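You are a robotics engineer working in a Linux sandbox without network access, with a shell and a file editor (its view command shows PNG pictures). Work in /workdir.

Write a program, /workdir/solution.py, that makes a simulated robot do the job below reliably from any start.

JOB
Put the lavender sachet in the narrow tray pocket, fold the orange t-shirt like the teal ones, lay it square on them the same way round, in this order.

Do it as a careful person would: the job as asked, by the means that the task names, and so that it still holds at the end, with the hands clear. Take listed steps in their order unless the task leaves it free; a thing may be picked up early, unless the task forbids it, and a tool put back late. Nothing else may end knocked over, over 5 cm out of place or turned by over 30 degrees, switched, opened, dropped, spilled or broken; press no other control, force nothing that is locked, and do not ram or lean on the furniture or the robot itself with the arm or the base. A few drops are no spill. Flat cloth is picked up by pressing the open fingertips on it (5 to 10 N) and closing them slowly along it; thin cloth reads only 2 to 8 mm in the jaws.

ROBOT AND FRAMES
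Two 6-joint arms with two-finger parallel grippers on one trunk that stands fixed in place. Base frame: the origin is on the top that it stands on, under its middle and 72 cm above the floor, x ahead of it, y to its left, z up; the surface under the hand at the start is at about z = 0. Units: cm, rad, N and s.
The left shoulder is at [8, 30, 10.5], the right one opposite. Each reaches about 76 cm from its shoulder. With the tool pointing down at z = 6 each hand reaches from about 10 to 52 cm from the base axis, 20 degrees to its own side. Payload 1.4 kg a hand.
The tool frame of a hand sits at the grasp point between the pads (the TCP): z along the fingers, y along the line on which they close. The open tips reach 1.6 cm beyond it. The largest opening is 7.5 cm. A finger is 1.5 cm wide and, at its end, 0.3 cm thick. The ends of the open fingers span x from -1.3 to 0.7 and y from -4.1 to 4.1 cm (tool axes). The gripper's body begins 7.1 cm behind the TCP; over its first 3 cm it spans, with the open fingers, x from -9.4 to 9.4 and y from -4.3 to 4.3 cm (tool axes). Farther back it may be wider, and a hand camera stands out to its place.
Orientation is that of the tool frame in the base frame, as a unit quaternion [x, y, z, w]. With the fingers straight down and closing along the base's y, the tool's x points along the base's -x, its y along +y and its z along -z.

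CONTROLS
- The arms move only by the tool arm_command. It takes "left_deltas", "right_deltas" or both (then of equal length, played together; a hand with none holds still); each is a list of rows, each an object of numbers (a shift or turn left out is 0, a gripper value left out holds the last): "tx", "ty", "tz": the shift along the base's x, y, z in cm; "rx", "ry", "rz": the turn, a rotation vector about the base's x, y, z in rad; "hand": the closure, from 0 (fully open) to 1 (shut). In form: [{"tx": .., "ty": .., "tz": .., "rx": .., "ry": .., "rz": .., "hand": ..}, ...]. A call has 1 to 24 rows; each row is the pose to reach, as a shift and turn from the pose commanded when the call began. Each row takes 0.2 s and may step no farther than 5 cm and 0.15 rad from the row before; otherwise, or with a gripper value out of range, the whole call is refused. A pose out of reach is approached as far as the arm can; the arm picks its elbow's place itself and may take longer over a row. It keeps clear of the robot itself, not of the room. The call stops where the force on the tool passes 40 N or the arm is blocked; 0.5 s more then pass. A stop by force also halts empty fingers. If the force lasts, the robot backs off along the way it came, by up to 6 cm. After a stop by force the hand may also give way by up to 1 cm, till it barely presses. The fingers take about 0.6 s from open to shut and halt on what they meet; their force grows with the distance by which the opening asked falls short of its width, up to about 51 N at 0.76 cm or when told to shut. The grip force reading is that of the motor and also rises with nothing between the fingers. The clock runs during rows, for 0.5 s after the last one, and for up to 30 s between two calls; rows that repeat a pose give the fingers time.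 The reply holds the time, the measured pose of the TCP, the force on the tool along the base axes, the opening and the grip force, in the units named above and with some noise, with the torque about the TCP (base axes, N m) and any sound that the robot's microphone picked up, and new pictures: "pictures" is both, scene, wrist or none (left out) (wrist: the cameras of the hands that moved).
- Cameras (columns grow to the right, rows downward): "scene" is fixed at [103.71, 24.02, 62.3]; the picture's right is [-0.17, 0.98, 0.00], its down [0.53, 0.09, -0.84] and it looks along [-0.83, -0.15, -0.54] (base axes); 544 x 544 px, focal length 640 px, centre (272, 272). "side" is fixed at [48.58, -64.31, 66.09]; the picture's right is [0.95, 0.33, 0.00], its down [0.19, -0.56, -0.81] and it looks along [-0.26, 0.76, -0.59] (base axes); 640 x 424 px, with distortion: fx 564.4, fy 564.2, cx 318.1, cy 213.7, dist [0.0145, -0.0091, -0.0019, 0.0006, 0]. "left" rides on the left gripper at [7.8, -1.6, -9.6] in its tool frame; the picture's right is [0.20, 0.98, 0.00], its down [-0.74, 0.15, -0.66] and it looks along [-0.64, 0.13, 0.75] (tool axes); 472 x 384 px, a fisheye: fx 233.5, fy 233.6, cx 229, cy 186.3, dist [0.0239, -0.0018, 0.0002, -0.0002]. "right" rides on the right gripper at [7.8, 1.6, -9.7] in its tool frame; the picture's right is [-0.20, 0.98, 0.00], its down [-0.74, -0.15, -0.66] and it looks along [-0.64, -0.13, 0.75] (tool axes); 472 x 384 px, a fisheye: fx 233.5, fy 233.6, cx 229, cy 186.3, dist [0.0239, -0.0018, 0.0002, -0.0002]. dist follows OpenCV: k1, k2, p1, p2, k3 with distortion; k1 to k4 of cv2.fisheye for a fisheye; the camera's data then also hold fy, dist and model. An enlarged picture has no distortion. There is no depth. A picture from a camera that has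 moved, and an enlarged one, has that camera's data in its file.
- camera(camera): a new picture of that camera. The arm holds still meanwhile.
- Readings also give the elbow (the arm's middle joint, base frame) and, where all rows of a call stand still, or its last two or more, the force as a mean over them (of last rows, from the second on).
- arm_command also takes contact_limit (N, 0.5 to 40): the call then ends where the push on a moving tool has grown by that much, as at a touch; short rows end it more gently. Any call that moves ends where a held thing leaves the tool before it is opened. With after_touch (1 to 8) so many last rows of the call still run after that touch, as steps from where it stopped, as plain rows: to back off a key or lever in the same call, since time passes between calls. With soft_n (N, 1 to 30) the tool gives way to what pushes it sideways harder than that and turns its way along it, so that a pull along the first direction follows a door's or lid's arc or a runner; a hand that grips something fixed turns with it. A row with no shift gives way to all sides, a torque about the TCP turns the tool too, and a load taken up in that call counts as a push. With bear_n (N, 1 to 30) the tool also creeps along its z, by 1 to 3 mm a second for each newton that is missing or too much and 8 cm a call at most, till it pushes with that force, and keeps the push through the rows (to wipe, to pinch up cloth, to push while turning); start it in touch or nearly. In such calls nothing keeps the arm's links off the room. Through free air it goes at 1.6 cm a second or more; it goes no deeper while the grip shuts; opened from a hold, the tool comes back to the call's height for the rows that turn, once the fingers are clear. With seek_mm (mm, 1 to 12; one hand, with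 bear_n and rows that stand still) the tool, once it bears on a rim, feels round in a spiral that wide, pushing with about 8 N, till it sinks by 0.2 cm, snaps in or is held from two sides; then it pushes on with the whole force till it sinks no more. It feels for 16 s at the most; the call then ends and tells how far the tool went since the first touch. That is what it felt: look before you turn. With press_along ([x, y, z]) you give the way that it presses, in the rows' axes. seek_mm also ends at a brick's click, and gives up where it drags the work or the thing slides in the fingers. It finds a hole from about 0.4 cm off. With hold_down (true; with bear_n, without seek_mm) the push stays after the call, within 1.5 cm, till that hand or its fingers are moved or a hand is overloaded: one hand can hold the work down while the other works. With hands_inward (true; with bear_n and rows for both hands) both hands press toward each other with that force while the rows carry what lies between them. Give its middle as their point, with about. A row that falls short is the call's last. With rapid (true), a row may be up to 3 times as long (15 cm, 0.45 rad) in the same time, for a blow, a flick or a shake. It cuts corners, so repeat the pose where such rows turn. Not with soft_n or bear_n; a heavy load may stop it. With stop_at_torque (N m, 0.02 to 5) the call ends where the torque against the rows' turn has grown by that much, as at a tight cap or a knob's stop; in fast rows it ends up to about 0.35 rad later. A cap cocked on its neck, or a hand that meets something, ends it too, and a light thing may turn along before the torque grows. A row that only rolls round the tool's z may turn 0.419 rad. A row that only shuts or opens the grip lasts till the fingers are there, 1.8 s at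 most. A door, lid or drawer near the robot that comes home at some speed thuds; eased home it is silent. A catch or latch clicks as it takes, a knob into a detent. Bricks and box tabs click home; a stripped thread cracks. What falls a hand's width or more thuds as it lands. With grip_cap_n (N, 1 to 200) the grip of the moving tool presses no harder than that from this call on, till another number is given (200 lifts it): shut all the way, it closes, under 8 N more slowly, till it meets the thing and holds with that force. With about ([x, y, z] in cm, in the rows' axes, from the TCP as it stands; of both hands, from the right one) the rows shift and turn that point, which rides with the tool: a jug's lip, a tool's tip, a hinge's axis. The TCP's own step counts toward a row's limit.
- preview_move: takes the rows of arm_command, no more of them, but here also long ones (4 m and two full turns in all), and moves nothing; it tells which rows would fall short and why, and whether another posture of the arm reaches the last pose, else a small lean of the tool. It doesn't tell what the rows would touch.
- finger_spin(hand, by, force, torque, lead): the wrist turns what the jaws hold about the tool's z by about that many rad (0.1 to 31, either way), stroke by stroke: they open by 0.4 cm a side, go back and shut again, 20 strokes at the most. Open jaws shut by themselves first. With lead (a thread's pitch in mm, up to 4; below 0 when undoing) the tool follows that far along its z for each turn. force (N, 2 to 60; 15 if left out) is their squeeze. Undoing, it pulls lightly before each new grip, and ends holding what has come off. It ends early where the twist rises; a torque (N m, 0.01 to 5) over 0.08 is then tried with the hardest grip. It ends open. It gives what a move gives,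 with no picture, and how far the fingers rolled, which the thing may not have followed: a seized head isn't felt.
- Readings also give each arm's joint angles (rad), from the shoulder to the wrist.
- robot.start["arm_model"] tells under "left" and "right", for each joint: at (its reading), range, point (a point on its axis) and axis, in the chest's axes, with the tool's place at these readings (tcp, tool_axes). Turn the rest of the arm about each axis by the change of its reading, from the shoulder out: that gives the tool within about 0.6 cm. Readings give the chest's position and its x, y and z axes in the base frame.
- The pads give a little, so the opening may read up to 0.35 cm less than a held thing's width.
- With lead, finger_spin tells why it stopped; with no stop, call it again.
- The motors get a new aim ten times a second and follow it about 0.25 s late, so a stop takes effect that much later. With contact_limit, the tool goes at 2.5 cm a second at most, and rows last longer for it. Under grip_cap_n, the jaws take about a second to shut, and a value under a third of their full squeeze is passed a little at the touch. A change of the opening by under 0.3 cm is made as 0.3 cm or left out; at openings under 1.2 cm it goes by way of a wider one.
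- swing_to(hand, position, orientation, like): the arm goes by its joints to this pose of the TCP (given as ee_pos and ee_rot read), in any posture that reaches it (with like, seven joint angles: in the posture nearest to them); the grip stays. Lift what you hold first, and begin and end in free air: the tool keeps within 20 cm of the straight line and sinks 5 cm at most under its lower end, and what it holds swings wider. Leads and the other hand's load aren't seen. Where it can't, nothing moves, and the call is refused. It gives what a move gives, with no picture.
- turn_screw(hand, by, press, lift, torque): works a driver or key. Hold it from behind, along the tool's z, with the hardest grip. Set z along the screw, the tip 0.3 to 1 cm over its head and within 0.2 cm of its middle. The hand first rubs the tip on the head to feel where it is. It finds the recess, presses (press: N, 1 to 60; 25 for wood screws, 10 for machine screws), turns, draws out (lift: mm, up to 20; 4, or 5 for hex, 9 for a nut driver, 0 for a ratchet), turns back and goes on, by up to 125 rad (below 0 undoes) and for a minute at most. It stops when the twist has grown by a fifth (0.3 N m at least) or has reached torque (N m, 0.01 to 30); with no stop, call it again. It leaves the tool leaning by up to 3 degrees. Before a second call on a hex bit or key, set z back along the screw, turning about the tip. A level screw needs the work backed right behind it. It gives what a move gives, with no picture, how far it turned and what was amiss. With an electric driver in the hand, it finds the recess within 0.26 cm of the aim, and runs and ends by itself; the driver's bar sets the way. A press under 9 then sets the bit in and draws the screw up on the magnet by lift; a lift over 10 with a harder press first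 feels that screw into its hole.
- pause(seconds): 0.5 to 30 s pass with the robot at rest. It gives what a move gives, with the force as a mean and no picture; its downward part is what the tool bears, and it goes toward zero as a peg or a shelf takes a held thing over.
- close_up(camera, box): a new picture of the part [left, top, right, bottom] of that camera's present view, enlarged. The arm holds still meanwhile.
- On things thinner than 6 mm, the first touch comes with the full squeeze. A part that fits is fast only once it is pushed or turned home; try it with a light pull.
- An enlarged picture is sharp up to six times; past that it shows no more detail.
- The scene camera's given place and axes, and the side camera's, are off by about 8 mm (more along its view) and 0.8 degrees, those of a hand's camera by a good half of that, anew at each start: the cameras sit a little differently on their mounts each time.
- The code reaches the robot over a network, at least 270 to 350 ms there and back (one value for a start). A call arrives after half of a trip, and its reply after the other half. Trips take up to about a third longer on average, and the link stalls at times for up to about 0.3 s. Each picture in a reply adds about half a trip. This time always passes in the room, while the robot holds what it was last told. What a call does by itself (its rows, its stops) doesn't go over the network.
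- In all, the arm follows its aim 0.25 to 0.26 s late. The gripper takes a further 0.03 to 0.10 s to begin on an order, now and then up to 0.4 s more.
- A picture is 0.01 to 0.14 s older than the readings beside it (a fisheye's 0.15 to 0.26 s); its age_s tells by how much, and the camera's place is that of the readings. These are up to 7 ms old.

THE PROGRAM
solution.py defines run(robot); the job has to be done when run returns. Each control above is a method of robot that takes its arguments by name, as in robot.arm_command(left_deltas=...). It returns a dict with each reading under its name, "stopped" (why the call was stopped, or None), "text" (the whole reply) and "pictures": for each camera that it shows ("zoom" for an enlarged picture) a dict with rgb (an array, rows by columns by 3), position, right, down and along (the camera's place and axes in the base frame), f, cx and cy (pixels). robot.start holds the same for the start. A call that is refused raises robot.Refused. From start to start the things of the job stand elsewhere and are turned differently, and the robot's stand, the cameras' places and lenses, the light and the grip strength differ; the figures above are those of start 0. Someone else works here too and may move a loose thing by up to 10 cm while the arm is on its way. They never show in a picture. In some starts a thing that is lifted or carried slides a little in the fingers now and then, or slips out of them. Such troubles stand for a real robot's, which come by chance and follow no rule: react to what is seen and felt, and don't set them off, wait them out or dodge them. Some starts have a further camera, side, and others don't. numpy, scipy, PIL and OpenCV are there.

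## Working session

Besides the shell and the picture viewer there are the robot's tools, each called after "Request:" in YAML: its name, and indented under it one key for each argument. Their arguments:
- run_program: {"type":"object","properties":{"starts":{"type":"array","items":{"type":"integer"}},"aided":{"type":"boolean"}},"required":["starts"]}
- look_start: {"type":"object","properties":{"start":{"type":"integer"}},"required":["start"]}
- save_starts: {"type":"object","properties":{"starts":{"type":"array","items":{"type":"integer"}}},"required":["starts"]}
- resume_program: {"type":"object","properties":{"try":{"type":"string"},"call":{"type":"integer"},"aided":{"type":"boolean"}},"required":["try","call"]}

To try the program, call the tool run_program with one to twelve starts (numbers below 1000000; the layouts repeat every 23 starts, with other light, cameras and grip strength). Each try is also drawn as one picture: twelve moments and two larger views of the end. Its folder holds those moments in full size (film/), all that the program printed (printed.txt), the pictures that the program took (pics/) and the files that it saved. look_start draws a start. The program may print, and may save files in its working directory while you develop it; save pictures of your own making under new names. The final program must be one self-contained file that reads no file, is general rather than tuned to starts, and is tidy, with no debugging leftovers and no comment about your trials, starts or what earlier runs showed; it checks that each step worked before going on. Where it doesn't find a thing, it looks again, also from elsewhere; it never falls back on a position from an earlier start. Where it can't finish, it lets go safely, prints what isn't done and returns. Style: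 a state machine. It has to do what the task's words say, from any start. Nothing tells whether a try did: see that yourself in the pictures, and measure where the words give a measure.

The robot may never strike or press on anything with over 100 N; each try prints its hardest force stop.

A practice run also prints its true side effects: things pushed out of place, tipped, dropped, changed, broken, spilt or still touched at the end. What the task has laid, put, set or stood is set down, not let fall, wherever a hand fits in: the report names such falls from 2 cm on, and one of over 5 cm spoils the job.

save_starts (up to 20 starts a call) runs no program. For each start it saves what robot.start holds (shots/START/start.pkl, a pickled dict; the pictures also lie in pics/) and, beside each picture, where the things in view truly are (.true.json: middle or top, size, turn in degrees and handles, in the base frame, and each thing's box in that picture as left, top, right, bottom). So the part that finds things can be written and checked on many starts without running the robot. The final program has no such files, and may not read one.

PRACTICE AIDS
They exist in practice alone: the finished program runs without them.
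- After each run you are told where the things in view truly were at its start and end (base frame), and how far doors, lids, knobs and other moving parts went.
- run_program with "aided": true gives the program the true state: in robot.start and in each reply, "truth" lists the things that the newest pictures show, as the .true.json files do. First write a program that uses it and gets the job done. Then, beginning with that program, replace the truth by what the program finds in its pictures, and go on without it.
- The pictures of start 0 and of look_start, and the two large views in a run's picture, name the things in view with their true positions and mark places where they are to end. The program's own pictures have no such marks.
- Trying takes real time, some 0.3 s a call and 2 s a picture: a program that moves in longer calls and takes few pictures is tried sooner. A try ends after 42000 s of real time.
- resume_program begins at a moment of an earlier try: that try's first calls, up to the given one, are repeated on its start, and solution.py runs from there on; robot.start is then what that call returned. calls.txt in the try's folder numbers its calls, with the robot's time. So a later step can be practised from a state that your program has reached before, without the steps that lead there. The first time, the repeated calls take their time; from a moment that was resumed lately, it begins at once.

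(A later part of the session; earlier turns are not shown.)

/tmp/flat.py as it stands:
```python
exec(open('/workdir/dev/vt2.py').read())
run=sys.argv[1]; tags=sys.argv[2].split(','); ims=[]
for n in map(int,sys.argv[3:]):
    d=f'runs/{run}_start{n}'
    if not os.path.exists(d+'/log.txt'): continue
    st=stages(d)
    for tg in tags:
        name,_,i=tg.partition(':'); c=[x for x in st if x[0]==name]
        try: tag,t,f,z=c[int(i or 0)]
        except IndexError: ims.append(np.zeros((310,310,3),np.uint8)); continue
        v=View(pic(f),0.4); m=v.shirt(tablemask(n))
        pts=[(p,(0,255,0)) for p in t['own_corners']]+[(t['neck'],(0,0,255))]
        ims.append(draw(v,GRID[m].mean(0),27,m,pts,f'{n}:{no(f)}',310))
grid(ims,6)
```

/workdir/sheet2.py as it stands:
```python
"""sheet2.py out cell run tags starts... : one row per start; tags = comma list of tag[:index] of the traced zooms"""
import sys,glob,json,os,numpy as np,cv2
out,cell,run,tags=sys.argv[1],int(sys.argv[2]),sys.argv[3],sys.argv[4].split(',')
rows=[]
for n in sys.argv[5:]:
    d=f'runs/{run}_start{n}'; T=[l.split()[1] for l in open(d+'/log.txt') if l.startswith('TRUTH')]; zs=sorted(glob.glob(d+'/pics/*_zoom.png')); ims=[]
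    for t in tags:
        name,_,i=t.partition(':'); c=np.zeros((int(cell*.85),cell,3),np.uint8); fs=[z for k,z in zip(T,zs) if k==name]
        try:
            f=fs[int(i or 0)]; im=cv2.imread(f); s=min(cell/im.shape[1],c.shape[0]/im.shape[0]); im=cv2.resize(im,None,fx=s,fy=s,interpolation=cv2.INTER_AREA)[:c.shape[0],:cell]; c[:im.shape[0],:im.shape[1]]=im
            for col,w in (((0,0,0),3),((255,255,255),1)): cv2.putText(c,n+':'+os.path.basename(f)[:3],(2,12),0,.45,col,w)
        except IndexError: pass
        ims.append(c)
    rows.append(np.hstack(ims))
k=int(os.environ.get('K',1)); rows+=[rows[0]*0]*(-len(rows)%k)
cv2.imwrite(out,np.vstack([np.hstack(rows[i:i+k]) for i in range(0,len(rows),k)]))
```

```bash
cd /workdir && cat src/c_see.py
```

```text
# ---------------------------------------------------------------- vision

SCALE = 5
CORNER = np.array([0.0, -60.0])
GRID = CORNER + np.moveaxis(np.mgrid[:76 * SCALE, :124 * SCALE], 0, -1) / SCALE


def project(picture, points):
    """Pixels of base-frame points."""
    d = (points - picture['position']).astype(np.float32)
    x, y, z = (d @ np.float32(picture[axis]) for axis in ('right', 'down', 'along'))
    if picture.get('model') == 'fisheye':
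        r, k = np.hypot(x, y), picture['dist']
        t = np.arctan2(r, z)
        scale = t * (1 + k[0] * t ** 2 + k[1] * t ** 4) / np.maximum(r, 1e-6)
    else:
        scale = 1 / np.maximum(z, 1e-3)
    return np.stack([picture['cx'] + picture['f'] * scale * x, picture['cy'] + picture['f'] * scale * y], -1).astype(np.float32)


def disc(radius):
    return cv2.getStructuringElement(cv2.MORPH_ELLIPSE, (2 * radius + 1,) * 2)


def opened(mask, radius):
    return cv2.morphologyEx(mask.astype(np.uint8), cv2.MORPH_OPEN, disc(radius)) > 0


def closed(mask, radius):
    return cv2.morphologyEx(mask.astype(np.uint8), cv2.MORPH_CLOSE, disc(radius)) > 0


def grown(mask, radius):
    return cv2.dilate(mask.astype(np.uint8), disc(radius)) > 0


def largest(mask):
    count, labels, sizes, _ = cv2.connectedComponentsWithStats(mask.astype(np.uint8))
    return labels == 1 + sizes[1:, cv2.CC_STAT_AREA].argmax() if count > 1 else np.zeros(mask.shape, bool)


def area(mask):
    return mask.sum() / SCALE ** 2


def sample(values, frame, s, t):
    """Values of the grid at places in a frame."""
    cells = (frame.point(s[..., None], t[..., None]) - CORNER) * SCALE
    return cv2.remap(np.float32(values), np.float32(cells[..., ::-1]), None, cv2.INTER_LINEAR)


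def straight_edge(values, frame):
    """Frame on the straight line near a frame's origin across which the values drop most, or None."""
    s, t = np.mgrid[-3.5:3.51:0.1, -7.5:7.51:0.5]
    drop = -ndimage.gaussian_filter1d(sample(values, frame, s, t), 3.0, axis=0, order=1)
    lanes, places = t[0], s[drop.argmax(0), 0]
    slope, offset = stats.siegelslopes(places, lanes)
    on = (abs(places - offset - slope * lanes) < 0.8) & (drop.max(0) > 0.01)
    if on.mean() < 0.6:
        return None
    slope, offset = np.polyfit(lanes[on], places[on], 1)
    return Frame(frame.point(offset), frame.along - slope * frame.across)


def mount_error(picture, p, R, opening):
    """How far a hand's camera sits from its reading, in tool axes, judged by the fingertips. None if they don't show."""
    depth, across = np.mgrid[-30:31, -20:21] * 0.05
    width, weight = 0.14 + 0.27 * np.maximum(depth, 0), 1 / (0.6 + abs(depth))
    finger = weight * ((depth > 0) & (abs(across) < width - 0.05))
    around = weight * ((depth > -0.45) & (abs(across) < width + 0.4) & ((depth < -0.05) | (abs(across) > width + 0.05)))
    wedge = np.float32(around / around.sum() - finger / finger.sum())
    brightness = np.log(np.float32(picture['rgb'][..., 0]) + 25)
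    camera = R.T @ (picture['position'] - p)
    z, y = np.mgrid[3.6:-4:-0.05, -3:3:0.05]
    normal, offset, inner = 0.02 * np.eye(3), np.zeros(3), np.s_[:-35, 22:-22]
    for side in (-1, 1):
        tip = np.array([0.3, side * (opening / 2 + 0.2), 0.0])
        plane = tip + np.stack([0 * z, y, z], -1)
        patch = cv2.remap(brightness, project(picture, p + plane @ R.T), None, cv2.INTER_LINEAR)
        score = cv2.filter2D(patch, -1, wedge)[inner]
        best = np.unravel_index(score.argmax(), score.shape)
        if score[best] < 0.25:
            return None
        ray = unit(plane[inner][best] - camera)
        across_ray = np.eye(3) - np.outer(ray, ray)
        normal, offset = normal + across_ray, offset + across_ray @ (tip - camera)
    error = np.linalg.solve(normal, offset)
    return error if norm(error) < 2.5 else None


class View:
    """A picture redrawn from above on the level plane at height z. A hand's view is truest under its fingertips."""

    def __init__(self, picture, z, fingertips=None):
        self.camera, self.z = picture['position'], z
        pixels = project(picture, np.dstack([GRID, np.full(GRID.shape[:2], z)]))
        self.seen = ((pixels > 1) & (pixels < np.array(picture['rgb'].shape[1::-1]) - 2)).all(-1)
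        self.distance = np.full(GRID.shape[:2], 15.0)
        if fingertips is not None:
            self.distance = norm(GRID - fingertips[:2])
            self.seen &= (self.distance < 30) & (norm(pixels - [picture['cx'], picture['cy']]) < 1.05 * picture['f'])
        smooth = cv2.GaussianBlur(np.float32(picture['rgb']) / 255, (0, 0), 0.7)
        self.rgb = cv2.remap(smooth, pixels, None, cv2.INTER_LINEAR)
        self.light, self.red, self.yellow = np.moveaxis(cv2.cvtColor(self.rgb, cv2.COLOR_RGB2Lab), -1, 0)
        self.warm = self.seen & (self.yellow > 6) & (self.light > 20) & (self.red > -10)

    def patch(self, colour, least_area):
        """The largest patch in which `colour` is positive, or None."""
        mask = largest(closed(opened(self.seen & (colour > 0), 1), 5))
        return ndimage.binary_fill_holes(mask) if area(mask) > least_area else None

    def sachet(self):
        """Frame along the lavender sachet, or None."""
        wood = np.median(self.yellow[self.warm]) if self.warm.any() else 20.0
        purple = np.minimum(self.red - 5, 0.5 * self.red - self.yellow - 12)
        core = self.patch(purple, 5)
        if core is None:
            return None
        cool = np.minimum(0.3 * (wood - 20), 3) + 0.3 * self.red - self.yellow
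        mask = self.patch(np.where(grown(core, 12), np.minimum(cool, self.red - 2), -1), 12)
        if mask is None or area(mask) > 60:
            return None
        centre, (a, b), degrees = cv2.minAreaRect(np.float32(GRID[opened(mask, 2)]))
        return Frame(centre, heading(math.radians(degrees + 90 * (a < b))))

    def pile(self):
        """Frame at the middle of the teal pile's far edge, pointing away from the robot, or None."""
        mask = self.patch(-self.red - 0.2 * self.yellow - 7, 80)
        if mask is None:
            return None
        points = GRID[mask]
        cut = grown(~self.seen, 2)[mask]
        frame = Frame(points.mean(0), [1, 0])
        for _ in range(3):
            s, t = frame.s(points), frame.t(points)
            far = np.median([s[abs(t - lane) < 0.3].max(initial=-99) for lane in np.arange(-4, 4.1, 0.5)])
            rows = [(row - far, abs(s - row) < 0.25) for row in far - np.arange(3.5, 20.0, 0.5)]
            middles = [(row, (t[on].max() + t[on].min()) / 2) for row, on in rows
                       if on.any() and not cut[on].any() and np.ptp(t[on]) > 14]
            if len(middles) < 8:
                return None
            slope, offset = np.polyfit(*np.transpose(middles), 1)
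            frame = Frame(frame.point(far, offset), frame.along + slope * frame.across)
        return frame

    def pocket(self, guess):
        """Frame across the tray's pocket, fitted to its two long walls, or None. Their tops are lighter than their insides."""
        s, t = np.mgrid[-6:6.01:0.1, -9:9.01:0.4]
        light = np.where(self.seen, np.log(self.light + 8), np.nan)
        width, best, found = 58, 0.1, None
        shifts = s[width // 2 + 2:-width // 2 - 2, 0]
        for swerve in np.arange(-0.15, 0.151, 0.01):
            frame = Frame(guess.origin, guess.along + swerve * guess.across)
            patch = sample(light, frame, s, t)
            rise = np.nan_to_num(np.clip(patch[4:] - patch[:-4], -0.15, 0.15)).mean(1)
            near, far = -rise[:-width], rise[width:]
            score = np.minimum(near + far, 3 * np.minimum(near, far) + 0.05) * (abs(shifts) < 2.2)
            if score.max() > best:
                best, found = score.max(), Frame(frame.point(shifts[score.argmax()]), frame.along)
        return found

    def table_edge(self, y):
        """The x at which the table top ends around this y, or else the farthest x in sight."""
        strip = abs(GRID[0, :, 1] - y) < 14
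        light, seen = np.log(self.light[:, strip] + 5), self.seen[:, strip]
        for row in range(47 * SCALE, len(GRID) - SCALE):
            columns = seen[row + SCALE]
            if columns.sum() < 3 * SCALE:
                break
            before, after = np.median(light[row - 6:row, columns], 0), light[row + 1:row + SCALE, columns].max(0)
            if np.median(before - after) > 0.1:
                break
        return GRID[row, 0, 0]

    def shirt(self, table):
        """Mask of the orange shirt, or None if it can't be told from the wood. `table` masks the open table."""
        if area(self.warm & table) < 60:
            return None
        bright = np.percentile(self.light[self.warm & table], 70)
        clipped = np.clip(2 * np.mean(self.rgb[self.warm & table, 0] > 0.99) - 0.7, 0, 1)
        tone = cv2.GaussianBlur((1 - 0.8 * clipped) * self.red + (0.15 + 0.65 * clipped) * self.yellow, (0, 0), 0.8)
        values = tone[self.warm & table & (self.light > 0.65 * bright)]
        wood, orange = np.percentile(values, [8, 98])
        for _ in range(6):
            limit = wood + max(0.42 * (orange - wood), 5.5)
            if area(values > limit) < 8:
                return None
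            wood, orange = np.median(values[values <= limit]), np.median(values[values > limit])
        limit += 0.22 * clipped * (orange - wood)
        sure = opened(self.warm & (self.light > np.where(table, 0.25, 0.72) * bright) & (tone > limit), 1)
        sure &= largest(grown(sure & table, 6)) | ~table
        # Glare gives cloth and wood the same colour; there the cloth's shadow line decides.
        glare = self.rgb[..., 0] > 0.955 * np.percentile(self.rgb[..., 0][self.warm], 99.8)
        doubtful = grown(sure, 2) | (self.warm & grown(glare, 2) & grown(sure, 18))
        markers = np.where(sure, 2, np.where(doubtful, 0, 1)).astype(np.int32)
        cv2.watershed((self.rgb * 255).astype(np.uint8), markers)
        return ndimage.binary_fill_holes(largest(opened(closed(markers == 2, 2), 2)))


class Outline:
    """The shirt's outline, pieced together from the views taken since it was last touched."""

    def __init__(self):
        self.cloth, self.seen = np.zeros((2, *GRID.shape[:2]), bool)
        self.distance = np.full(GRID.shape[:2], np.inf)

    def add(self, view, table):
        cloth = view.shirt(table)
        if cloth is None:
            return
        known = cloth | (view.seen & ~grown(table & opened(~view.warm, 2), 2))
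        self.seen |= view.seen
        better = known & (view.distance <= self.distance)
        self.cloth[better], self.distance[better] = cloth[better], view.distance[better]

    def rim(self, wanted):
        """The best seen of the outline's points for which `wanted` holds."""
        bare = ~self.cloth & np.isfinite(self.distance)
        rim = largest(opened(self.cloth, 2)) & grown(opened(bare, 2), 2)
        points, distance = GRID[rim], self.distance[rim]
        keep = wanted(points)
        return points[keep & (distance < distance[keep].min() + 9)] if keep.any() else points[keep]

    def corner(self, outward, near, radius):
        """The point within `radius` of `near` that lies farthest outward, or None."""
        points = self.rim(lambda p: norm(p - near) < radius)
        if len(points) < 10:
            return None
        reach = points @ outward
        return points[reach > reach.max() - 0.25].mean(0)

    def edge(self, near, outward, reach=5.0, half=1.5):
        """Where the line through `near` leaves the cloth in the direction `outward`, or None."""
        frame = Frame(near, outward)
        points = self.rim(lambda p: frame.covers(p, (2 * reach, 2 * half)))
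        lane = np.floor(frame.t(points) * 2.5)
        outermost = [frame.s(points[lane == i]).max() for i in np.unique(lane)]
        return frame.point(np.median(outermost)) if len(outermost) >= 2.5 * half else None

    def middle(self, near=None, radius=4.0):
        """The middle of the cloth, or of its part around `near`."""
        points = GRID[largest(self.cloth)]
        if near is not None:
            points = points[norm(points - near) < radius]
        return points.mean(0) if len(points) else None


class Eyes:
    """Gives views from the newest pictures, with the cameras' places corrected by what has been seen."""

    def __init__(self, arms):
        self.arms, self.mount_errors, self.sightings = arms, {hand: [] for hand in HANDS}, []
        for hand in HANDS:
            self.hand_picture(hand)

    def picture(self, camera):
        picture = dict(self.arms.reading['pictures'][camera])
        for key in ('position', 'right', 'down', 'along'):
            picture[key] = np.array(picture[key], float)
        return picture

    def hand_picture(self, hand):
        picture, (p, R), errors = self.picture(hand), self.arms.pose(hand), self.mount_errors[hand]
        if self.arms.jaws[hand] > 2:
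            error = mount_error(picture, p, R, self.arms.width(hand))
            if error is not None:
                errors.append(error)
        if errors:
            picture['position'] += R @ np.median(errors, 0)
        return picture

    def hand(self, hand, z):
        return View(self.hand_picture(hand), z, self.arms.pose(hand)[0])

    def scene_turn(self, position):
        """The small turn of the scene camera that best explains where the hands found what it showed."""
        seen, found = ([unit(pair[k] - position) for pair in self.sightings] + list(0.15 * np.eye(3)) for k in (0, 1))
        return Rotation.align_vectors(found, seen)[0].as_matrix()

    def scene_picture(self):
        picture = self.picture('scene')
        self.scene_position = picture['position']
        correction = self.scene_turn(self.scene_position)
        for axis in ('right', 'down', 'along'):
            picture[axis] = correction @ picture[axis]
        return picture

    def scene(self, z):
        return View(self.scene_picture(), z)

    def calibrate(self, *pairs):
        """Takes pairs of a point as the scene camera showed it and as a hand's camera found it."""
        position = self.scene_position
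        undo = self.scene_turn(position).T
        self.sightings += [(position + undo @ (seen - position), found) for seen, found in pairs if norm(seen - found) < 5]
```

```bash
cd /workdir && python sheet2.py /tmp/a.png 300 017 check_flat:0,check_flat:1,check_flat:2,check_flat:3,fold_sides:-1,check_fold:0 7 22 1 15 21
```

```text
(no output)
```

View /tmp/a.png

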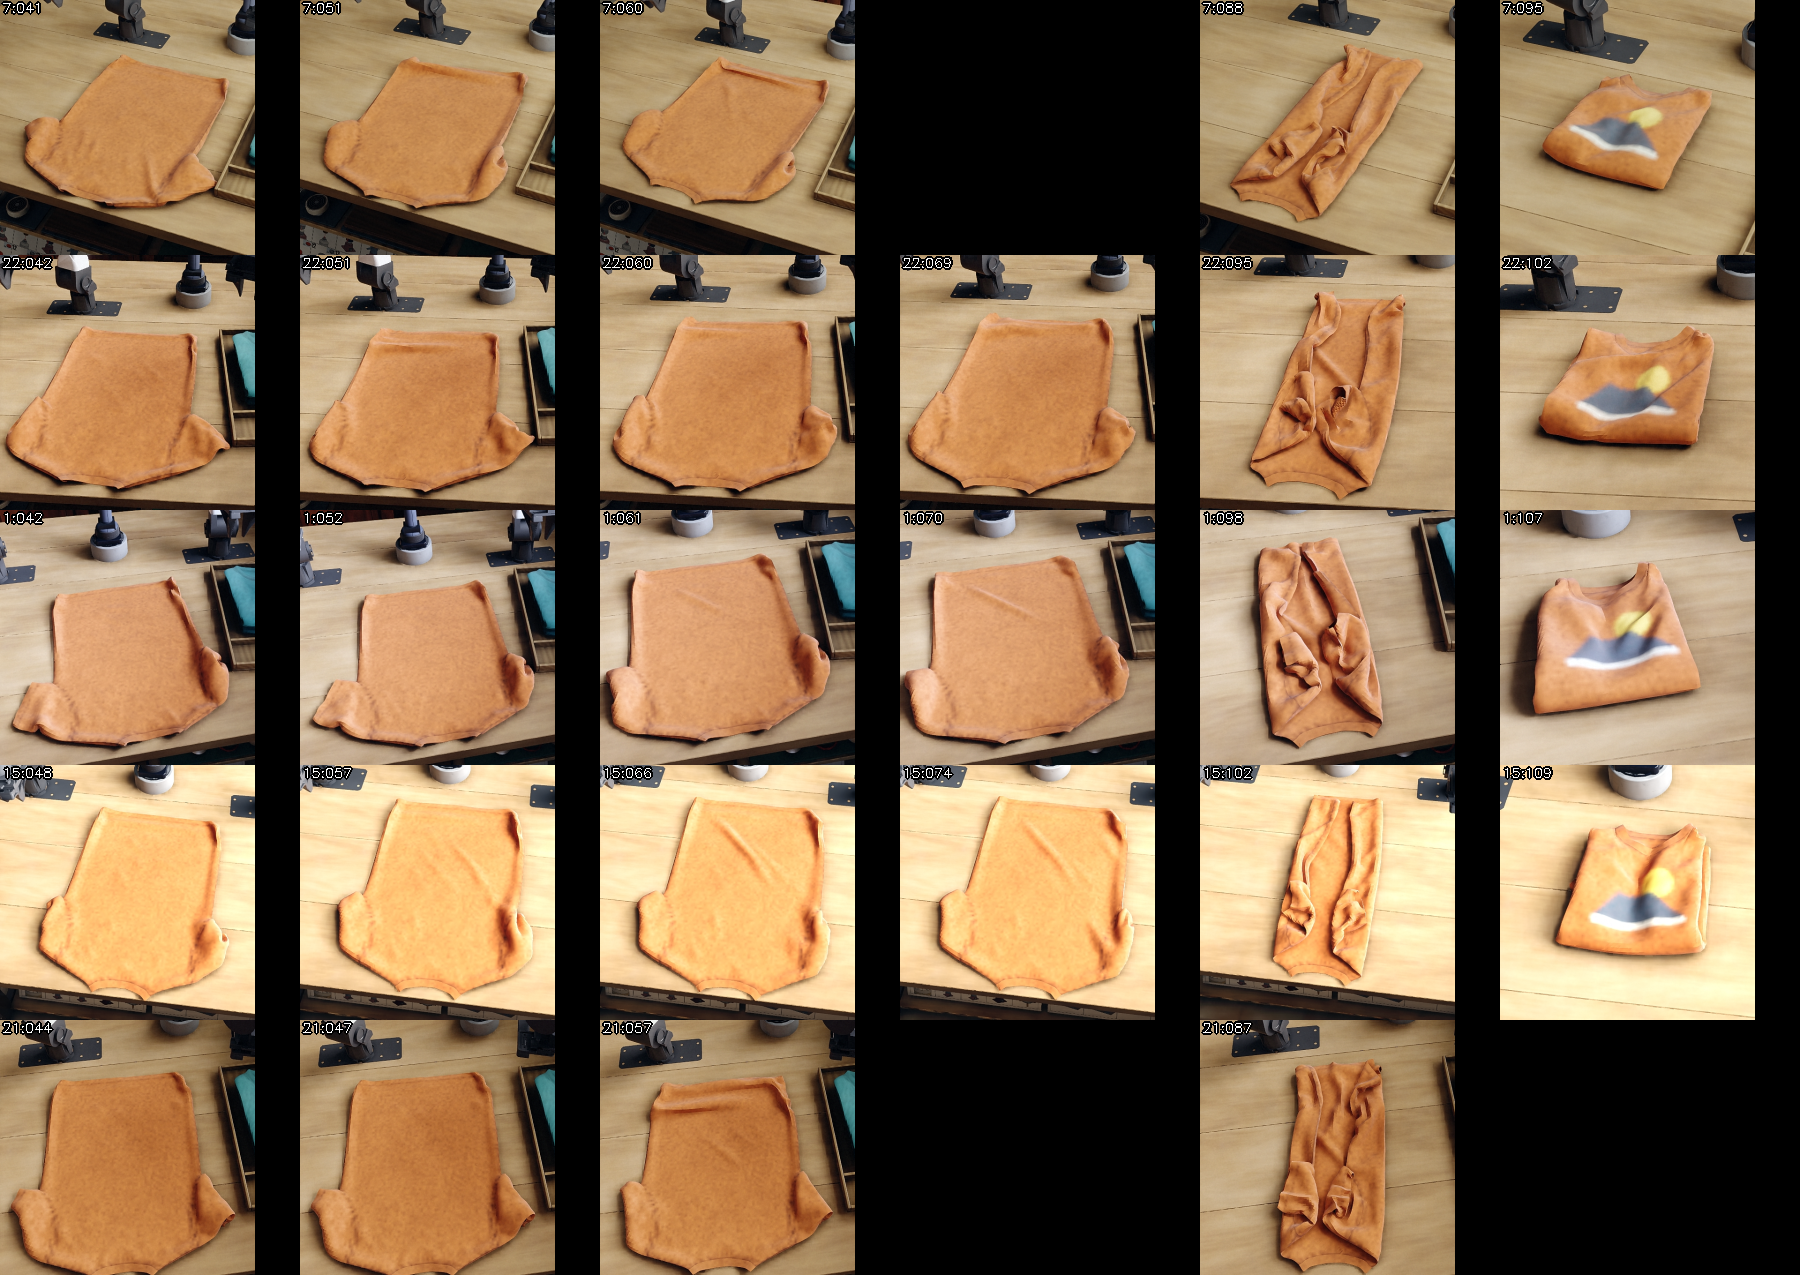

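```bash
cd /workdir && for n in 7 22 1 15 21; do echo "== $n"; grep -E 'collar|MEASURE' runs/017_start$n/log.txt | cut -c1-120; done; python /tmp/flat.py 017 check_flat:0,check_flat:1,check_flat:-1 7 22 1 15 21 9
```

```text
== 7
  collar [[31.7, 3.8], [31.9, -3.5]]
  MEASURE hem [17.5, -12.5] dir -2.1 flat False area 1449 neck s,t [41.9, 0.2]
  collar [[30.5, 3.8], [30.1, -2.8]]
  MEASURE hem [19.2, -14.5] dir 5.9 flat False area 1394 neck s,t [40.6, -1.6]
  collar [[32.2, 3.0], [31.4, -7.4]]
  MEASURE hem [17.7, -12.6] dir -5.2 flat True area 1397 neck s,t [40.1, -0.7]
  collar [[42.4, 6.7], [42.7, -3.7]]
== 22
  collar [[30.7, 5.7], [30.8, -2.8]]
  MEASURE hem [17.4, -13.8] dir -3.0 flat False area 1423 neck s,t [41.3, 1.8]
  collar [[29.7, 4.4], [29.8, -1.3]]
  MEASURE hem [18.4, -14.3] dir -0.1 flat False area 1387 neck s,t [41.0, 0.9]
  collar [[30.5, 4.9], [30.9, -2.5]]
  MEASURE hem [18.2, -13.9] dir -0.3 flat False area 1399 neck s,t [41.2, 1.8]
  collar [[31.5, 5.4], [31.4, -4.7]]
  MEASURE hem [18.3, -13.8] dir -1.7 flat True area 1393 neck s,t [41.2, 0.8]
  collar [[42.4, 4.4], [41.1, -5.8]]
== 1
  collar [[31.1, 4.8], [31.0, -2.4]]
  MEASURE hem [16.6, 0.2] dir 4.8 flat False area 1466 neck s,t [42.4, -0.1]
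  collar [[31.4, 5.1], [31.4, -2.6]]
  MEASURE hem [16.8, 1.1] dir 3.1 flat False area 1477 neck s,t [42.1, -1.2]
  collar [[30.8, 3.2], [30.1, -3.1]]
  MEASURE hem [17.0, 0.7] dir 5.3 flat False area 1414 neck s,t [41.5, -1.5]
  collar [[30.7, 4.7], [30.9, -2.3]]
  MEASURE hem [17.0, 1.4] dir 1.2 flat False area 1443 neck s,t [41.8, 0.4]
  collar [[43.2, 5.3], [42.6, -5.3]]
== 15
  collar [[31.2, 3.2], [31.5, -3.3]]
  MEASURE hem [12.2, 2.8] dir -2.3 flat False area 1382 neck s,t [42.1, 0.9]
  collar [[31.5, 2.7], [31.3, -1.6]]
  MEASURE hem [12.0, 2.7] dir 3.0 flat False area 1347 neck s,t [41.9, -0.2]
  collar [[31.2, 3.6], [31.2, -2.6]]
  MEASURE hem [12.4, 3.6] dir 1.2 flat False area 1363 neck s,t [42.0, 0.6]
  collar [[31.1, 3.0], [31.3, -2.4]]
  MEASURE hem [12.2, 4.1] dir -0.6 flat False area 1373 neck s,t [42.0, 1.1]
  collar [[42.8, 5.6], [42.3, -4.0]]
== 21
TROUBLE check_flat the collar doesn't show
  collar [[34.9, 6.8], [35.3, -7.0]]
  MEASURE hem [16.1, -15.8] dir -4.1 flat True area 1476 neck s,t [41.2, 1.6]
  collar [[43.9, 5.9], [44.2, -7.4]]
  collar [[44.8, 6.7], [45.2, -7.0]]
  collar [[44.6, 6.4], [45.0, -6.7]]
  collar [[44.7, 8.1], [45.2, -6.6]]
```

View /tmp/a.png

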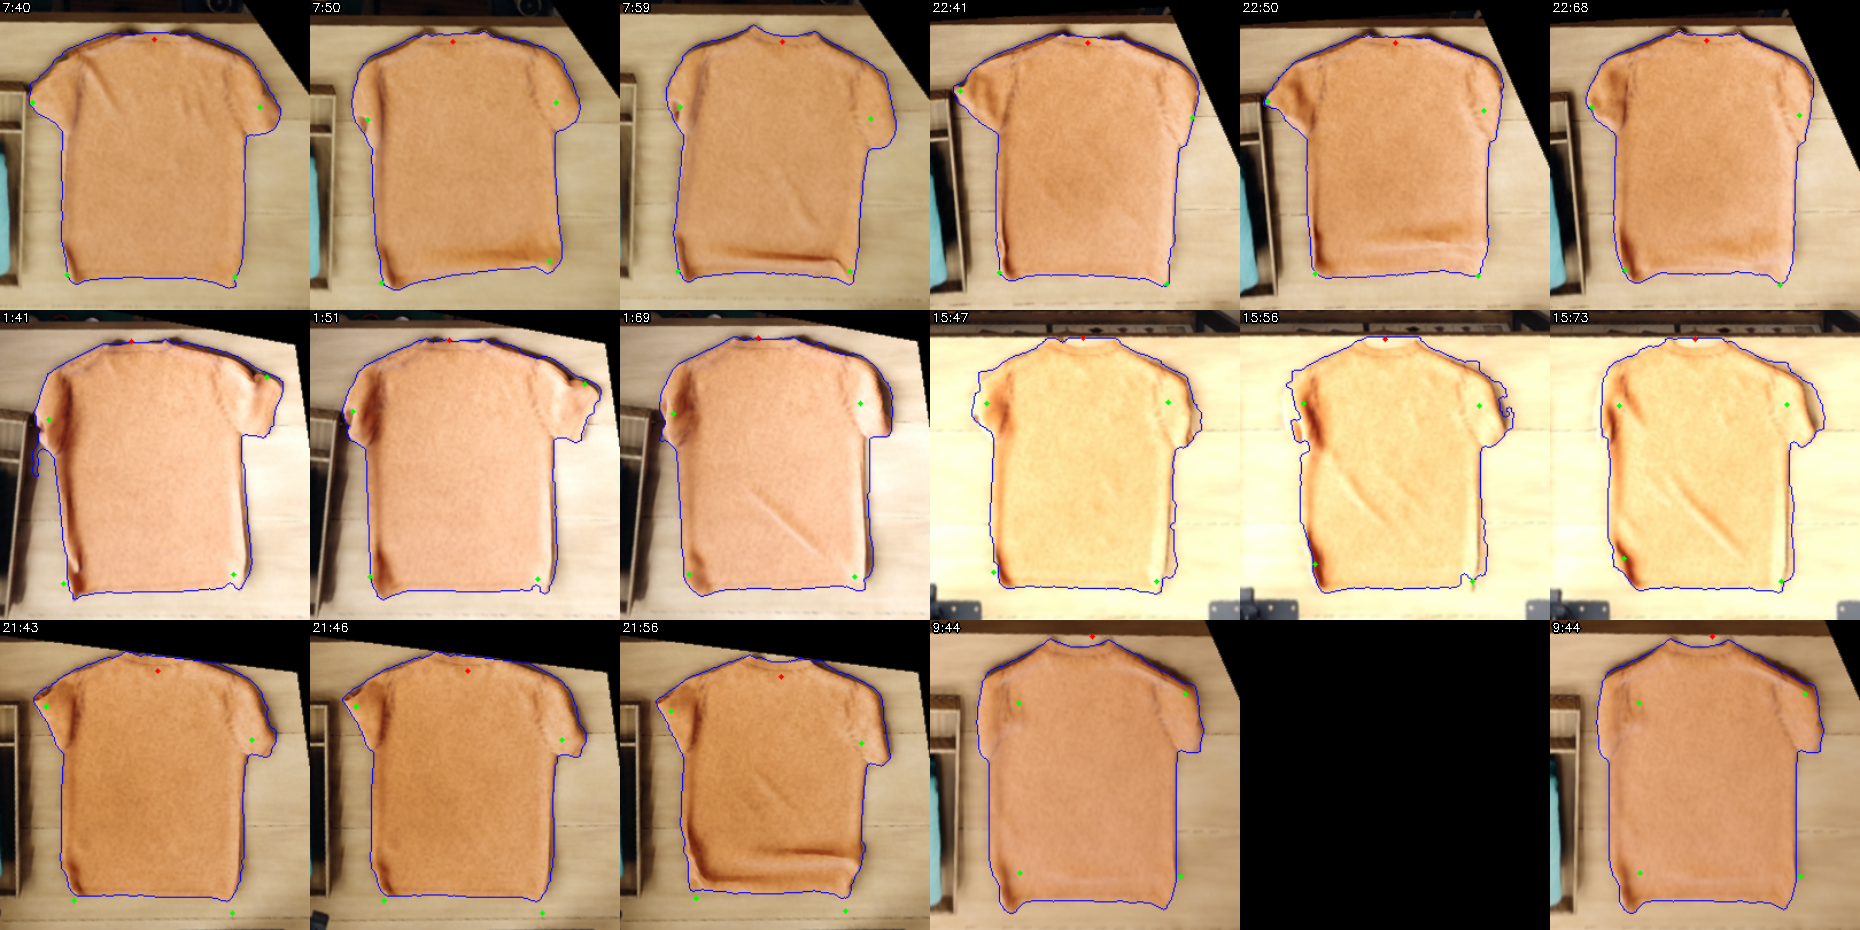

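```bash
cd /workdir && K=2 python sheet2.py /tmp/a.png 235 017 check_flat:0,fold_sides:-1,check_fold:0,stack:0 9 18 19 16 6 5 17 7; grep -A22 'STATE stack' runs/017_start19/log.txt | cut -c1-220
```

```text
STATE stack frame [16.9, 0.1, 7.2]
  PILE err s 0.5 t 2.3 yaw -0.2 pocket 0.5
[215.1 real 9] n7 gap44.6 l cmd[37.6, 43.3, 9.0] at[37.4, 42.7, 9.2] Fz-3.1 w7.47 left
  PILE err s -0.3 t -0.4 yaw -0.2 pocket -0.3
[216.8 real 6] n3 gap48.3 l cmd[36.9, 40.6, 9.0] at[37.1, 40.5, 8.8] Fz1.5 w7.47 left
  PILE err s -0.4 t -0.5 yaw -0.2 pocket -0.5
  extents [-5.2, 18.9, -12.0, 9.7]
  extents [3.5, 6.5, -12.3, 9.4]
[220.4 real 12] n11 gap7.2 l cmd[21.0, 7.7, 5.5] at[21.2, 7.7, 5.9] Fz2.6 w7.47 r cmd[23.1, -9.1, 5.5] at[23.4, -9.1, 5.9] Fz2.4 w7.5 right/left
  GRIP left [20.8, 9.6] moved [0.1, -0.5]  yaw 7 z [0.02, -0.2, -0.98]
  GRIP right [23.4, -11.5] moved [0.0, 0.0]  yaw 7 z [-0.02, 0.2, -0.98]
[225.1 real 152] n16 gap5.8 l cmd[21.4, 4.3, -0.2] at[21.8, 3.6, 0.6] Fz5.4 w0.81 r cmd[22.7, -6.2, -0.2] at[22.6, -5.7, 1.4] Fz9.0 w0.64 
[227.2 real 98] n6 gap6.1 l cmd[25.5, 5.1, 9.0] at[25.3, 5.2, 8.4] Fz-2.9 w0.78 r cmd[26.9, -6.0, 9.0] at[26.7, -6.3, 8.9] Fz-2.3 w0.51 
[232.9 real 255] n24 gap6.9 l cmd[37.9, 46.1, 16.7] at[37.9, 45.7, 17.3] Fz2.5 w0.78 r cmd[38.4, 34.9, 16.7] at[38.4, 35.0, 17.6] Fz1.5 w0.48 
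[235.3 real 101] n8 gap7.8 l cmd[31.4, 45.8, 7.6] at[31.6, 45.5, 8.2] Fz1.5 w0.78 r cmd[32.0, 34.6, 7.6] at[32.1, 34.9, 9.3] Fz0.6 w0.46 scene
TRUTH stack 235.3 {"name": "orange t-shirt", "centre": [35.1, 41.3, 6.8], "corners": [[23.7, 47.6, 5.0], [27.5, 30.9, 5.0], [45.4, 33.2, 6.3], [40.8, 53.0, 6.8]], "top_z": 11.6, "own_corners": [[29.5, 38.1, 5.7], [28.8, 
  FOLD [4.0, 3.0] expected 2.8
[237.9 real 93] n5 gap7.3 l cmd[30.6, 45.8, 7.0] at[30.8, 45.5, 7.3] Fz1.4 w0.78 r cmd[30.4, 34.5, 7.0] at[31.1, 34.9, 8.7] Fz1.9 w0.46 scene
TRUTH stack 237.9 {"name": "orange t-shirt", "centre": [34.4, 41.1, 6.4], "corners": [[23.4, 48.1, 7.1], [26.1, 31.2, 5.2], [44.6, 32.8, 7.0], [40.5, 52.6, 6.7]], "top_z": 10.7, "own_corners": [[28.7, 38.1, 5.7], [27.9, 
  FOLD [3.4, -0.0] expected 1.6
[240.5 real 92] n5 gap6.4 l cmd[29.4, 45.7, 7.0] at[29.9, 45.3, 7.0] Fz1.6 w0.78 r cmd[29.2, 34.5, 7.0] at[30.4, 35.0, 8.7] Fz2.2 w0.46 scene
TRUTH stack 240.5 {"name": "orange t-shirt", "centre": [33.7, 41.0, 6.4], "corners": [[22.5, 47.9, 6.8], [25.6, 31.3, 5.1], [43.8, 32.5, 6.4], [39.5, 52.6, 6.6]], "top_z": 10.3, "own_corners": [[28.2, 38.2, 5.7], [27.2, 
[244.2 real 83] n10 gap6.6 l cmd[29.0, 53.3, 15.0] at[29.1, 53.2, 14.1] Fz-3.4 w3.01 r cmd[29.6, 26.9, 15.0] at[29.4, 27.0, 13.4] Fz-3.1 w2.97 
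```

View /tmp/a.png

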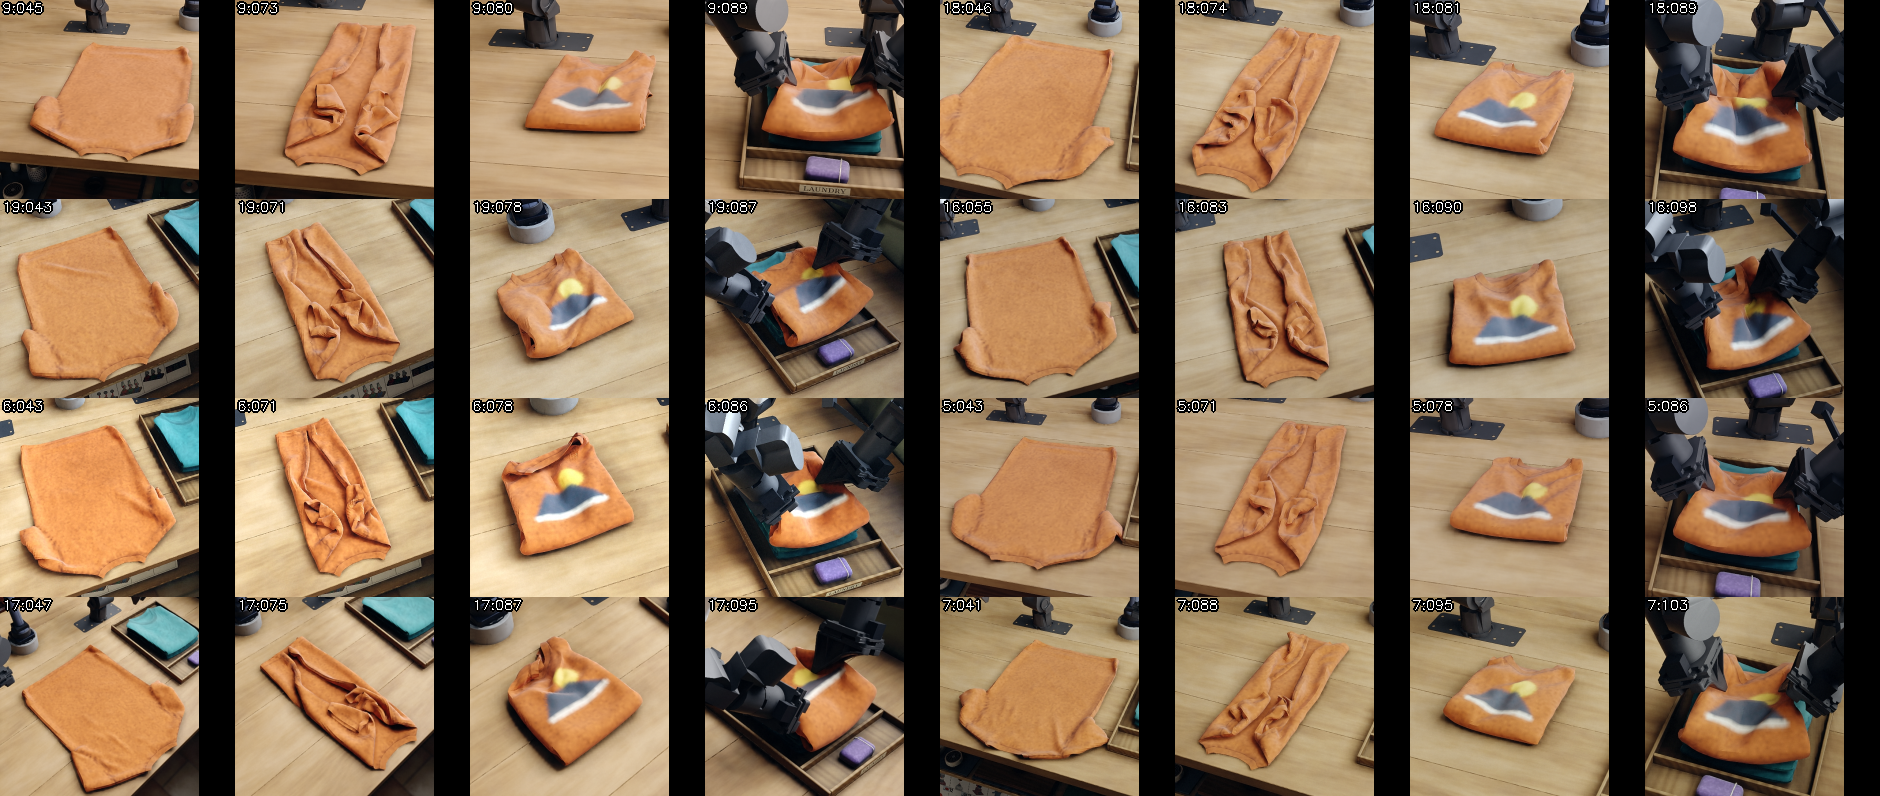

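```bash
cd /workdir && for n in 19 17 6 1 5 18; do echo "== $n"; sed -n '/STATE fold_in_half/,/STATE stack/p' runs/017_start$n/log.txt | grep -v TRUTH | cut -c1-190; done
```

```text
== 19
STATE fold_in_half frame [16.8, 2.1, 1.3]
  HEM [0.1, -2.0]
  collar [[44.6, 5.4], [44.4, -5.1]]
[183.0 real 11] n12 gap9.7 l cmd[58.1, 10.6, 4.8] at[58.4, 11.0, 5.3] Fz2.5 w4.9 r cmd[59.2, -4.5, 4.8] at[59.0, -4.6, 5.1] Fz-1.2 w4.92 right/left
  GRIP left [58.7, 10.5] moved [-0.9, -0.1]  yaw -63 z [0.26, -0.5, -0.83]
  GRIP right [60.7, -4.2] moved [0.0, 0.0]  yaw 71 z [0.23, 0.68, -0.7]
[201.8 real 396] n13 gap9.2 l cmd[57.2, 10.6, -0.9] at[57.8, 10.3, 0.5] Fz1.8 w0.3 r cmd[59.2, -4.5, -0.9] at[59.8, -3.7, 1.9] Fz2.9 w0.21 
[206.7 real 205] n19 gap5.0 l cmd[17.2, 7.7, 3.0] at[17.5, 7.1, 3.7] Fz1.9 w0.3 r cmd[18.2, -7.4, 3.0] at[18.3, -7.0, 3.8] Fz2.8 w0.21 
[209.0 real 61] n7 gap4.2 l cmd[14.1, 7.5, 10.0] at[14.0, 7.7, 9.5] Fz-4.9 w2.83 r cmd[15.1, -7.6, 10.0] at[15.2, -7.9, 9.6] Fz-2.8 w2.83 
STATE check_fold frame [16.9, 0.1, 4.1]
[212.1 real 16] n11 gap7.5 l cmd[26.0, 29.0, 19.0] at[25.8, 29.1, 18.5] Fz-2.9 w2.83 r cmd[26.0, -23.0, 19.0] at[25.7, -22.7, 18.9] Fz-2.3 w2.83 scene
  extents [-5.5, 18.9, -11.6, 10.5]
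STATE stack frame [16.9, 0.1, 7.2]
== 17
STATE fold_in_half frame [16.8, 2.3, 3.2]
  HEM [-0.1, -0.8]
  collar [[43.9, 4.2], [43.0, -6.5]]
[182.2 real 9] n12 gap7.4 l cmd[57.3, 11.1, 4.8] at[57.8, 11.4, 6.0] Fz2.5 w4.91 r cmd[58.0, -4.0, 4.8] at[58.0, -4.3, 5.8] Fz-0.7 w4.86 right/left
  GRIP left [58.1, 11.0] moved [-0.7, -0.0]  yaw -65 z [0.21, -0.43, -0.88]
  GRIP right [59.5, -3.8] moved [0.0, 0.0]  yaw 70 z [0.22, 0.61, -0.76]
[191.8 real 204] n13 gap7.4 l cmd[56.6, 11.1, -0.9] at[57.0, 10.7, 0.2] Fz2.9 w0.24 r cmd[58.0, -4.0, -0.9] at[58.4, -3.6, 1.0] Fz3.5 w0.0 
[194.1 real 61] n7 gap7.4 r cmd[58.0, -4.0, 4.8] at[58.0, -4.0, 5.4] Fz2.4 w4.83 right
  GRIP right [59.5, -3.8] moved [0.0, 0.0]  yaw 70 z [0.22, 0.61, -0.76]
[197.8 real 93] n13 gap7.4 r cmd[58.0, -4.0, -0.9] at[58.5, -3.3, 1.0] Fz2.8 w0.0 
[200.1 real 52] n7 gap7.4 r cmd[58.0, -4.0, 4.8] at[57.9, -4.0, 5.1] Fz-1.8 w4.83 right
  GRIP right [59.5, -3.8] moved [0.0, 0.0]  yaw 70 z [0.22, 0.61, -0.76]
[203.8 real 90] n13 gap7.4 r cmd[58.0, -4.0, -0.9] at[58.6, -3.1, 1.0] Fz1.7 w0.19 
[208.5 real 134] n18 gap4.8 l cmd[18.2, 9.2, 3.0] at[18.3, 9.0, 3.2] Fz2.8 w0.24 r cmd[18.9, -5.9, 3.0] at[19.1, -5.7, 3.4] Fz1.9 w0.19 
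[210.8 real 120] n7 gap4.0 l cmd[15.1, 9.1, 10.0] at[15.2, 9.3, 9.6] Fz-3.0 w2.78 r cmd[15.8, -6.0, 10.0] at[15.9, -6.0, 9.6] Fz-3.7 w2.78 
STATE check_fold frame [16.8, 1.6, 2.7]
[213.8 real 35] n11 gap7.4 l cmd[26.0, 29.0, 19.0] at[25.8, 28.9, 18.8] Fz-3.3 w2.78 r cmd[26.0, -23.0, 19.0] at[25.8, -23.0, 18.8] Fz-3.7 w2.78 scene
  extents [-4.1, 19.7, -10.4, 8.1]
STATE stack frame [16.8, 1.6, 2.1]
== 6
STATE fold_in_half frame [16.5, -4.3, 2.5]
  HEM [0.2, -0.8]
  collar [[43.0, 4.6], [42.6, -5.3]]
[182.2 real 9] n13 gap7.4 l cmd[56.3, 4.7, 4.8] at[56.3, 4.7, 5.8] Fz2.1 w4.86 r cmd[57.1, -10.5, 4.8] at[57.2, -10.8, 4.8] Fz0.3 w4.83 right/left
  GRIP left [57.8, 4.6] moved [0.0, 0.0]  yaw -64 z [0.25, -0.51, -0.83]
  GRIP right [57.9, -10.2] moved [-0.6, -0.0]  yaw 70 z [0.19, 0.53, -0.83]
[196.7 real 342] n13 gap7.4 l cmd[56.3, 4.7, -0.9] at[56.9, 4.2, 0.4] Fz2.6 w0.34 r cmd[56.5, -10.5, -0.9] at[57.1, -9.9, 1.1] Fz3.8 w0.3 
[201.5 real 121] n18 gap4.2 l cmd[18.1, 2.6, 3.0] at[18.3, 2.2, 3.7] Fz2.9 w0.34 r cmd[18.9, -12.5, 3.0] at[19.2, -12.2, 3.5] Fz1.3 w0.27 
[203.8 real 129] n7 gap2.9 l cmd[15.0, 2.4, 10.0] at[15.1, 2.5, 9.4] Fz-3.9 w2.77 r cmd[15.8, -12.7, 10.0] at[15.8, -12.8, 9.7] Fz-3.0 w2.77 
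STATE check_fold frame [16.7, -5.1, 3.1]
[207.3 real 47] n13 gap5.5 l cmd[26.0, 21.7, 19.0] at[26.0, 21.8, 18.9] Fz-2.5 w2.77 r cmd[26.0, -30.3, 19.0] at[25.9, -30.2, 18.9] Fz-3.1 w2.77 scene
  extents [-1.4, 19.1, -9.1, 9.5]
STATE stack frame [16.7, -5.1, 3.2]
== 1
STATE fold_in_half frame [17.0, 1.4, 1.2]
  HEM [0.2, -0.9]
  collar [[43.2, 5.3], [42.6, -5.3]]
[267.2 real 10] n12 gap7.4 l cmd[57.0, 9.8, 4.8] at[57.3, 9.9, 5.9] Fz3.3 w4.84 r cmd[57.6, -5.4, 4.8] at[57.7, -5.7, 5.2] Fz2.3 w4.93 right/left
  GRIP left [57.8, 9.6] moved [-0.7, -0.0]  yaw -65 z [0.2, -0.43, -0.88]
  GRIP right [59.1, -5.1] moved [0.0, 0.0]  yaw 70 z [0.22, 0.6, -0.76]
[276.6 real 138] n13 gap7.4 l cmd[56.3, 9.7, -0.9] at[56.8, 9.4, 0.2] Fz3.6 w0.22 r cmd[57.6, -5.4, -0.9] at[58.3, -4.9, 1.1] Fz0.9 w0.0 
[278.9 real 37] n7 gap7.4 r cmd[57.6, -5.4, 4.8] at[57.5, -5.4, 4.7] Fz-1.5 w4.8 right
  GRIP right [59.0, -5.1] moved [-0.0, -0.0]  yaw 70 z [0.22, 0.6, -0.76]
[282.5 real 58] n13 gap7.4 r cmd[57.6, -5.4, -0.9] at[58.3, -4.8, 1.0] Fz2.9 w0.19 
[287.1 real 71] n18 gap5.0 l cmd[17.7, 8.1, 3.0] at[17.9, 8.0, 3.4] Fz3.0 w0.22 r cmd[18.4, -7.0, 3.0] at[18.7, -6.7, 3.5] Fz2.3 w0.19 
[289.3 real 36] n7 gap4.1 l cmd[14.6, 8.0, 10.0] at[14.6, 8.2, 9.6] Fz-3.6 w2.76 r cmd[15.3, -7.1, 10.0] at[15.2, -7.2, 9.4] Fz-4.1 w2.85 
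STATE check_fold frame [17.3, 0.5, 2.4]
[292.4 real 17] n11 gap7.5 l cmd[26.0, 27.4, 19.0] at[26.0, 27.2, 18.8] Fz-2.5 w2.76 r cmd[26.0, -24.6, 19.0] at[25.9, -24.6, 18.9] Fz-3.0 w2.85 scene
  extents [-1.7, 21.6, -12.0, 8.4]
STATE stack frame [17.3, 0.5, -1.0]
== 5
STATE fold_in_half frame [19.7, -7.4, 0.0]
  HEM [0.5, -0.2]
  collar [[42.3, 4.8], [41.5, -5.2]]
[174.9 real 10] n13 gap9.7 l cmd[59.1, -0.0, 4.8] at[58.9, -0.2, 6.1] Fz2.6 w4.86 r cmd[59.1, -15.2, 4.8] at[59.0, -15.7, 4.9] Fz-1.3 w4.86 right/left
  GRIP left [61.0, -0.2] moved [0.5, 0.0]  yaw -67 z [0.28, -0.66, -0.7]
  GRIP right [60.6, -15.0] moved [0.1, 0.0]  yaw 67 z [0.22, 0.52, -0.83]
[178.9 real 65] n13 gap9.2 l cmd[59.5, -0.0, -0.9] at[59.6, -0.1, 1.0] Fz2.4 w0.29 r cmd[59.1, -15.2, -0.9] at[59.4, -14.8, 1.0] Fz3.2 w0.22 
[183.6 real 110] n18 gap4.2 l cmd[21.0, -0.0, 3.0] at[21.3, -0.4, 3.7] Fz2.9 w0.29 r cmd[21.0, -15.2, 3.0] at[21.1, -14.9, 3.3] Fz1.5 w0.22 
[185.8 real 54] n7 gap3.9 l cmd[17.9, -0.0, 10.0] at[17.9, 0.2, 9.3] Fz-3.0 w2.78 r cmd[17.9, -15.2, 10.0] at[17.8, -15.3, 9.5] Fz-2.8 w2.75 
STATE check_fold frame [20.2, -7.6, 0.0]
[189.3 real 16] n13 gap6.7 l cmd[26.0, 18.5, 19.0] at[25.9, 18.5, 18.8] Fz-3.8 w2.78 r cmd[26.0, -33.5, 19.0] at[26.0, -33.3, 18.8] Fz-3.2 w2.75 scene
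  extents [-3.2, 19.8, -10.2, 9.4]
STATE stack frame [20.2, -7.6, -2.4]
== 18
STATE fold_in_half frame [11.5, -9.5, -1.6]
  HEM [0.2, -0.2]
  collar [[43.8, 5.0], [43.3, -5.4]]
[191.8 real 11] n12 gap6.2 l cmd[52.7, -3.3, 4.8] at[52.9, -3.2, 5.8] Fz0.9 w4.86 r cmd[52.3, -18.5, 4.8] at[52.6, -18.8, 5.6] Fz2.2 w4.86 right/left
  GRIP left [53.6, -3.6] moved [-0.6, 0.0]  yaw -69 z [0.2, -0.53, -0.83]
  GRIP right [53.4, -18.4] moved [-0.4, 0.0]  yaw 66 z [0.2, 0.44, -0.88]
[201.6 real 213] n13 gap6.2 l cmd[52.1, -3.3, -0.9] at[52.6, -4.0, 0.6] Fz2.6 w0.26 r cmd[51.9, -18.5, -0.9] at[52.4, -18.3, 0.5] Fz3.6 w0.23 
[206.1 real 111] n18 gap4.5 l cmd[13.7, -2.2, 3.0] at[13.9, -2.6, 3.7] Fz3.1 w0.26 r cmd[13.3, -17.4, 3.0] at[13.5, -17.3, 3.3] Fz2.6 w0.2 
[208.4 real 62] n7 gap1.5 l cmd[10.8, -2.2, 10.0] at[10.9, -2.0, 9.4] Fz-3.5 w2.81 r cmd[10.4, -16.7, 10.0] at[10.5, -16.8, 9.5] Fz-4.0 w2.84 
STATE check_fold frame [11.7, -9.7, -1.7]
[211.3 real 19] n10 gap6.0 l cmd[26.0, 17.5, 19.0] at[25.9, 17.4, 19.0] Fz-4.5 w2.81 r cmd[26.0, -34.5, 19.0] at[26.1, -34.4, 18.8] Fz-1.5 w2.84 scene
  extents [-1.9, 20.9, -10.5, 9.4]
STATE stack frame [11.7, -9.7, -2.0]
```

```bash
cd /workdir && python sheet2.py /tmp/b.png 440 017 fold_sides:-1,check_fold:0 19 17 6 1 && K=2 python sheet2.py /tmp/a.png 440 017 fold_sides:-1,check_fold:0 19 17 6 1
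```

```text
(no output)
```

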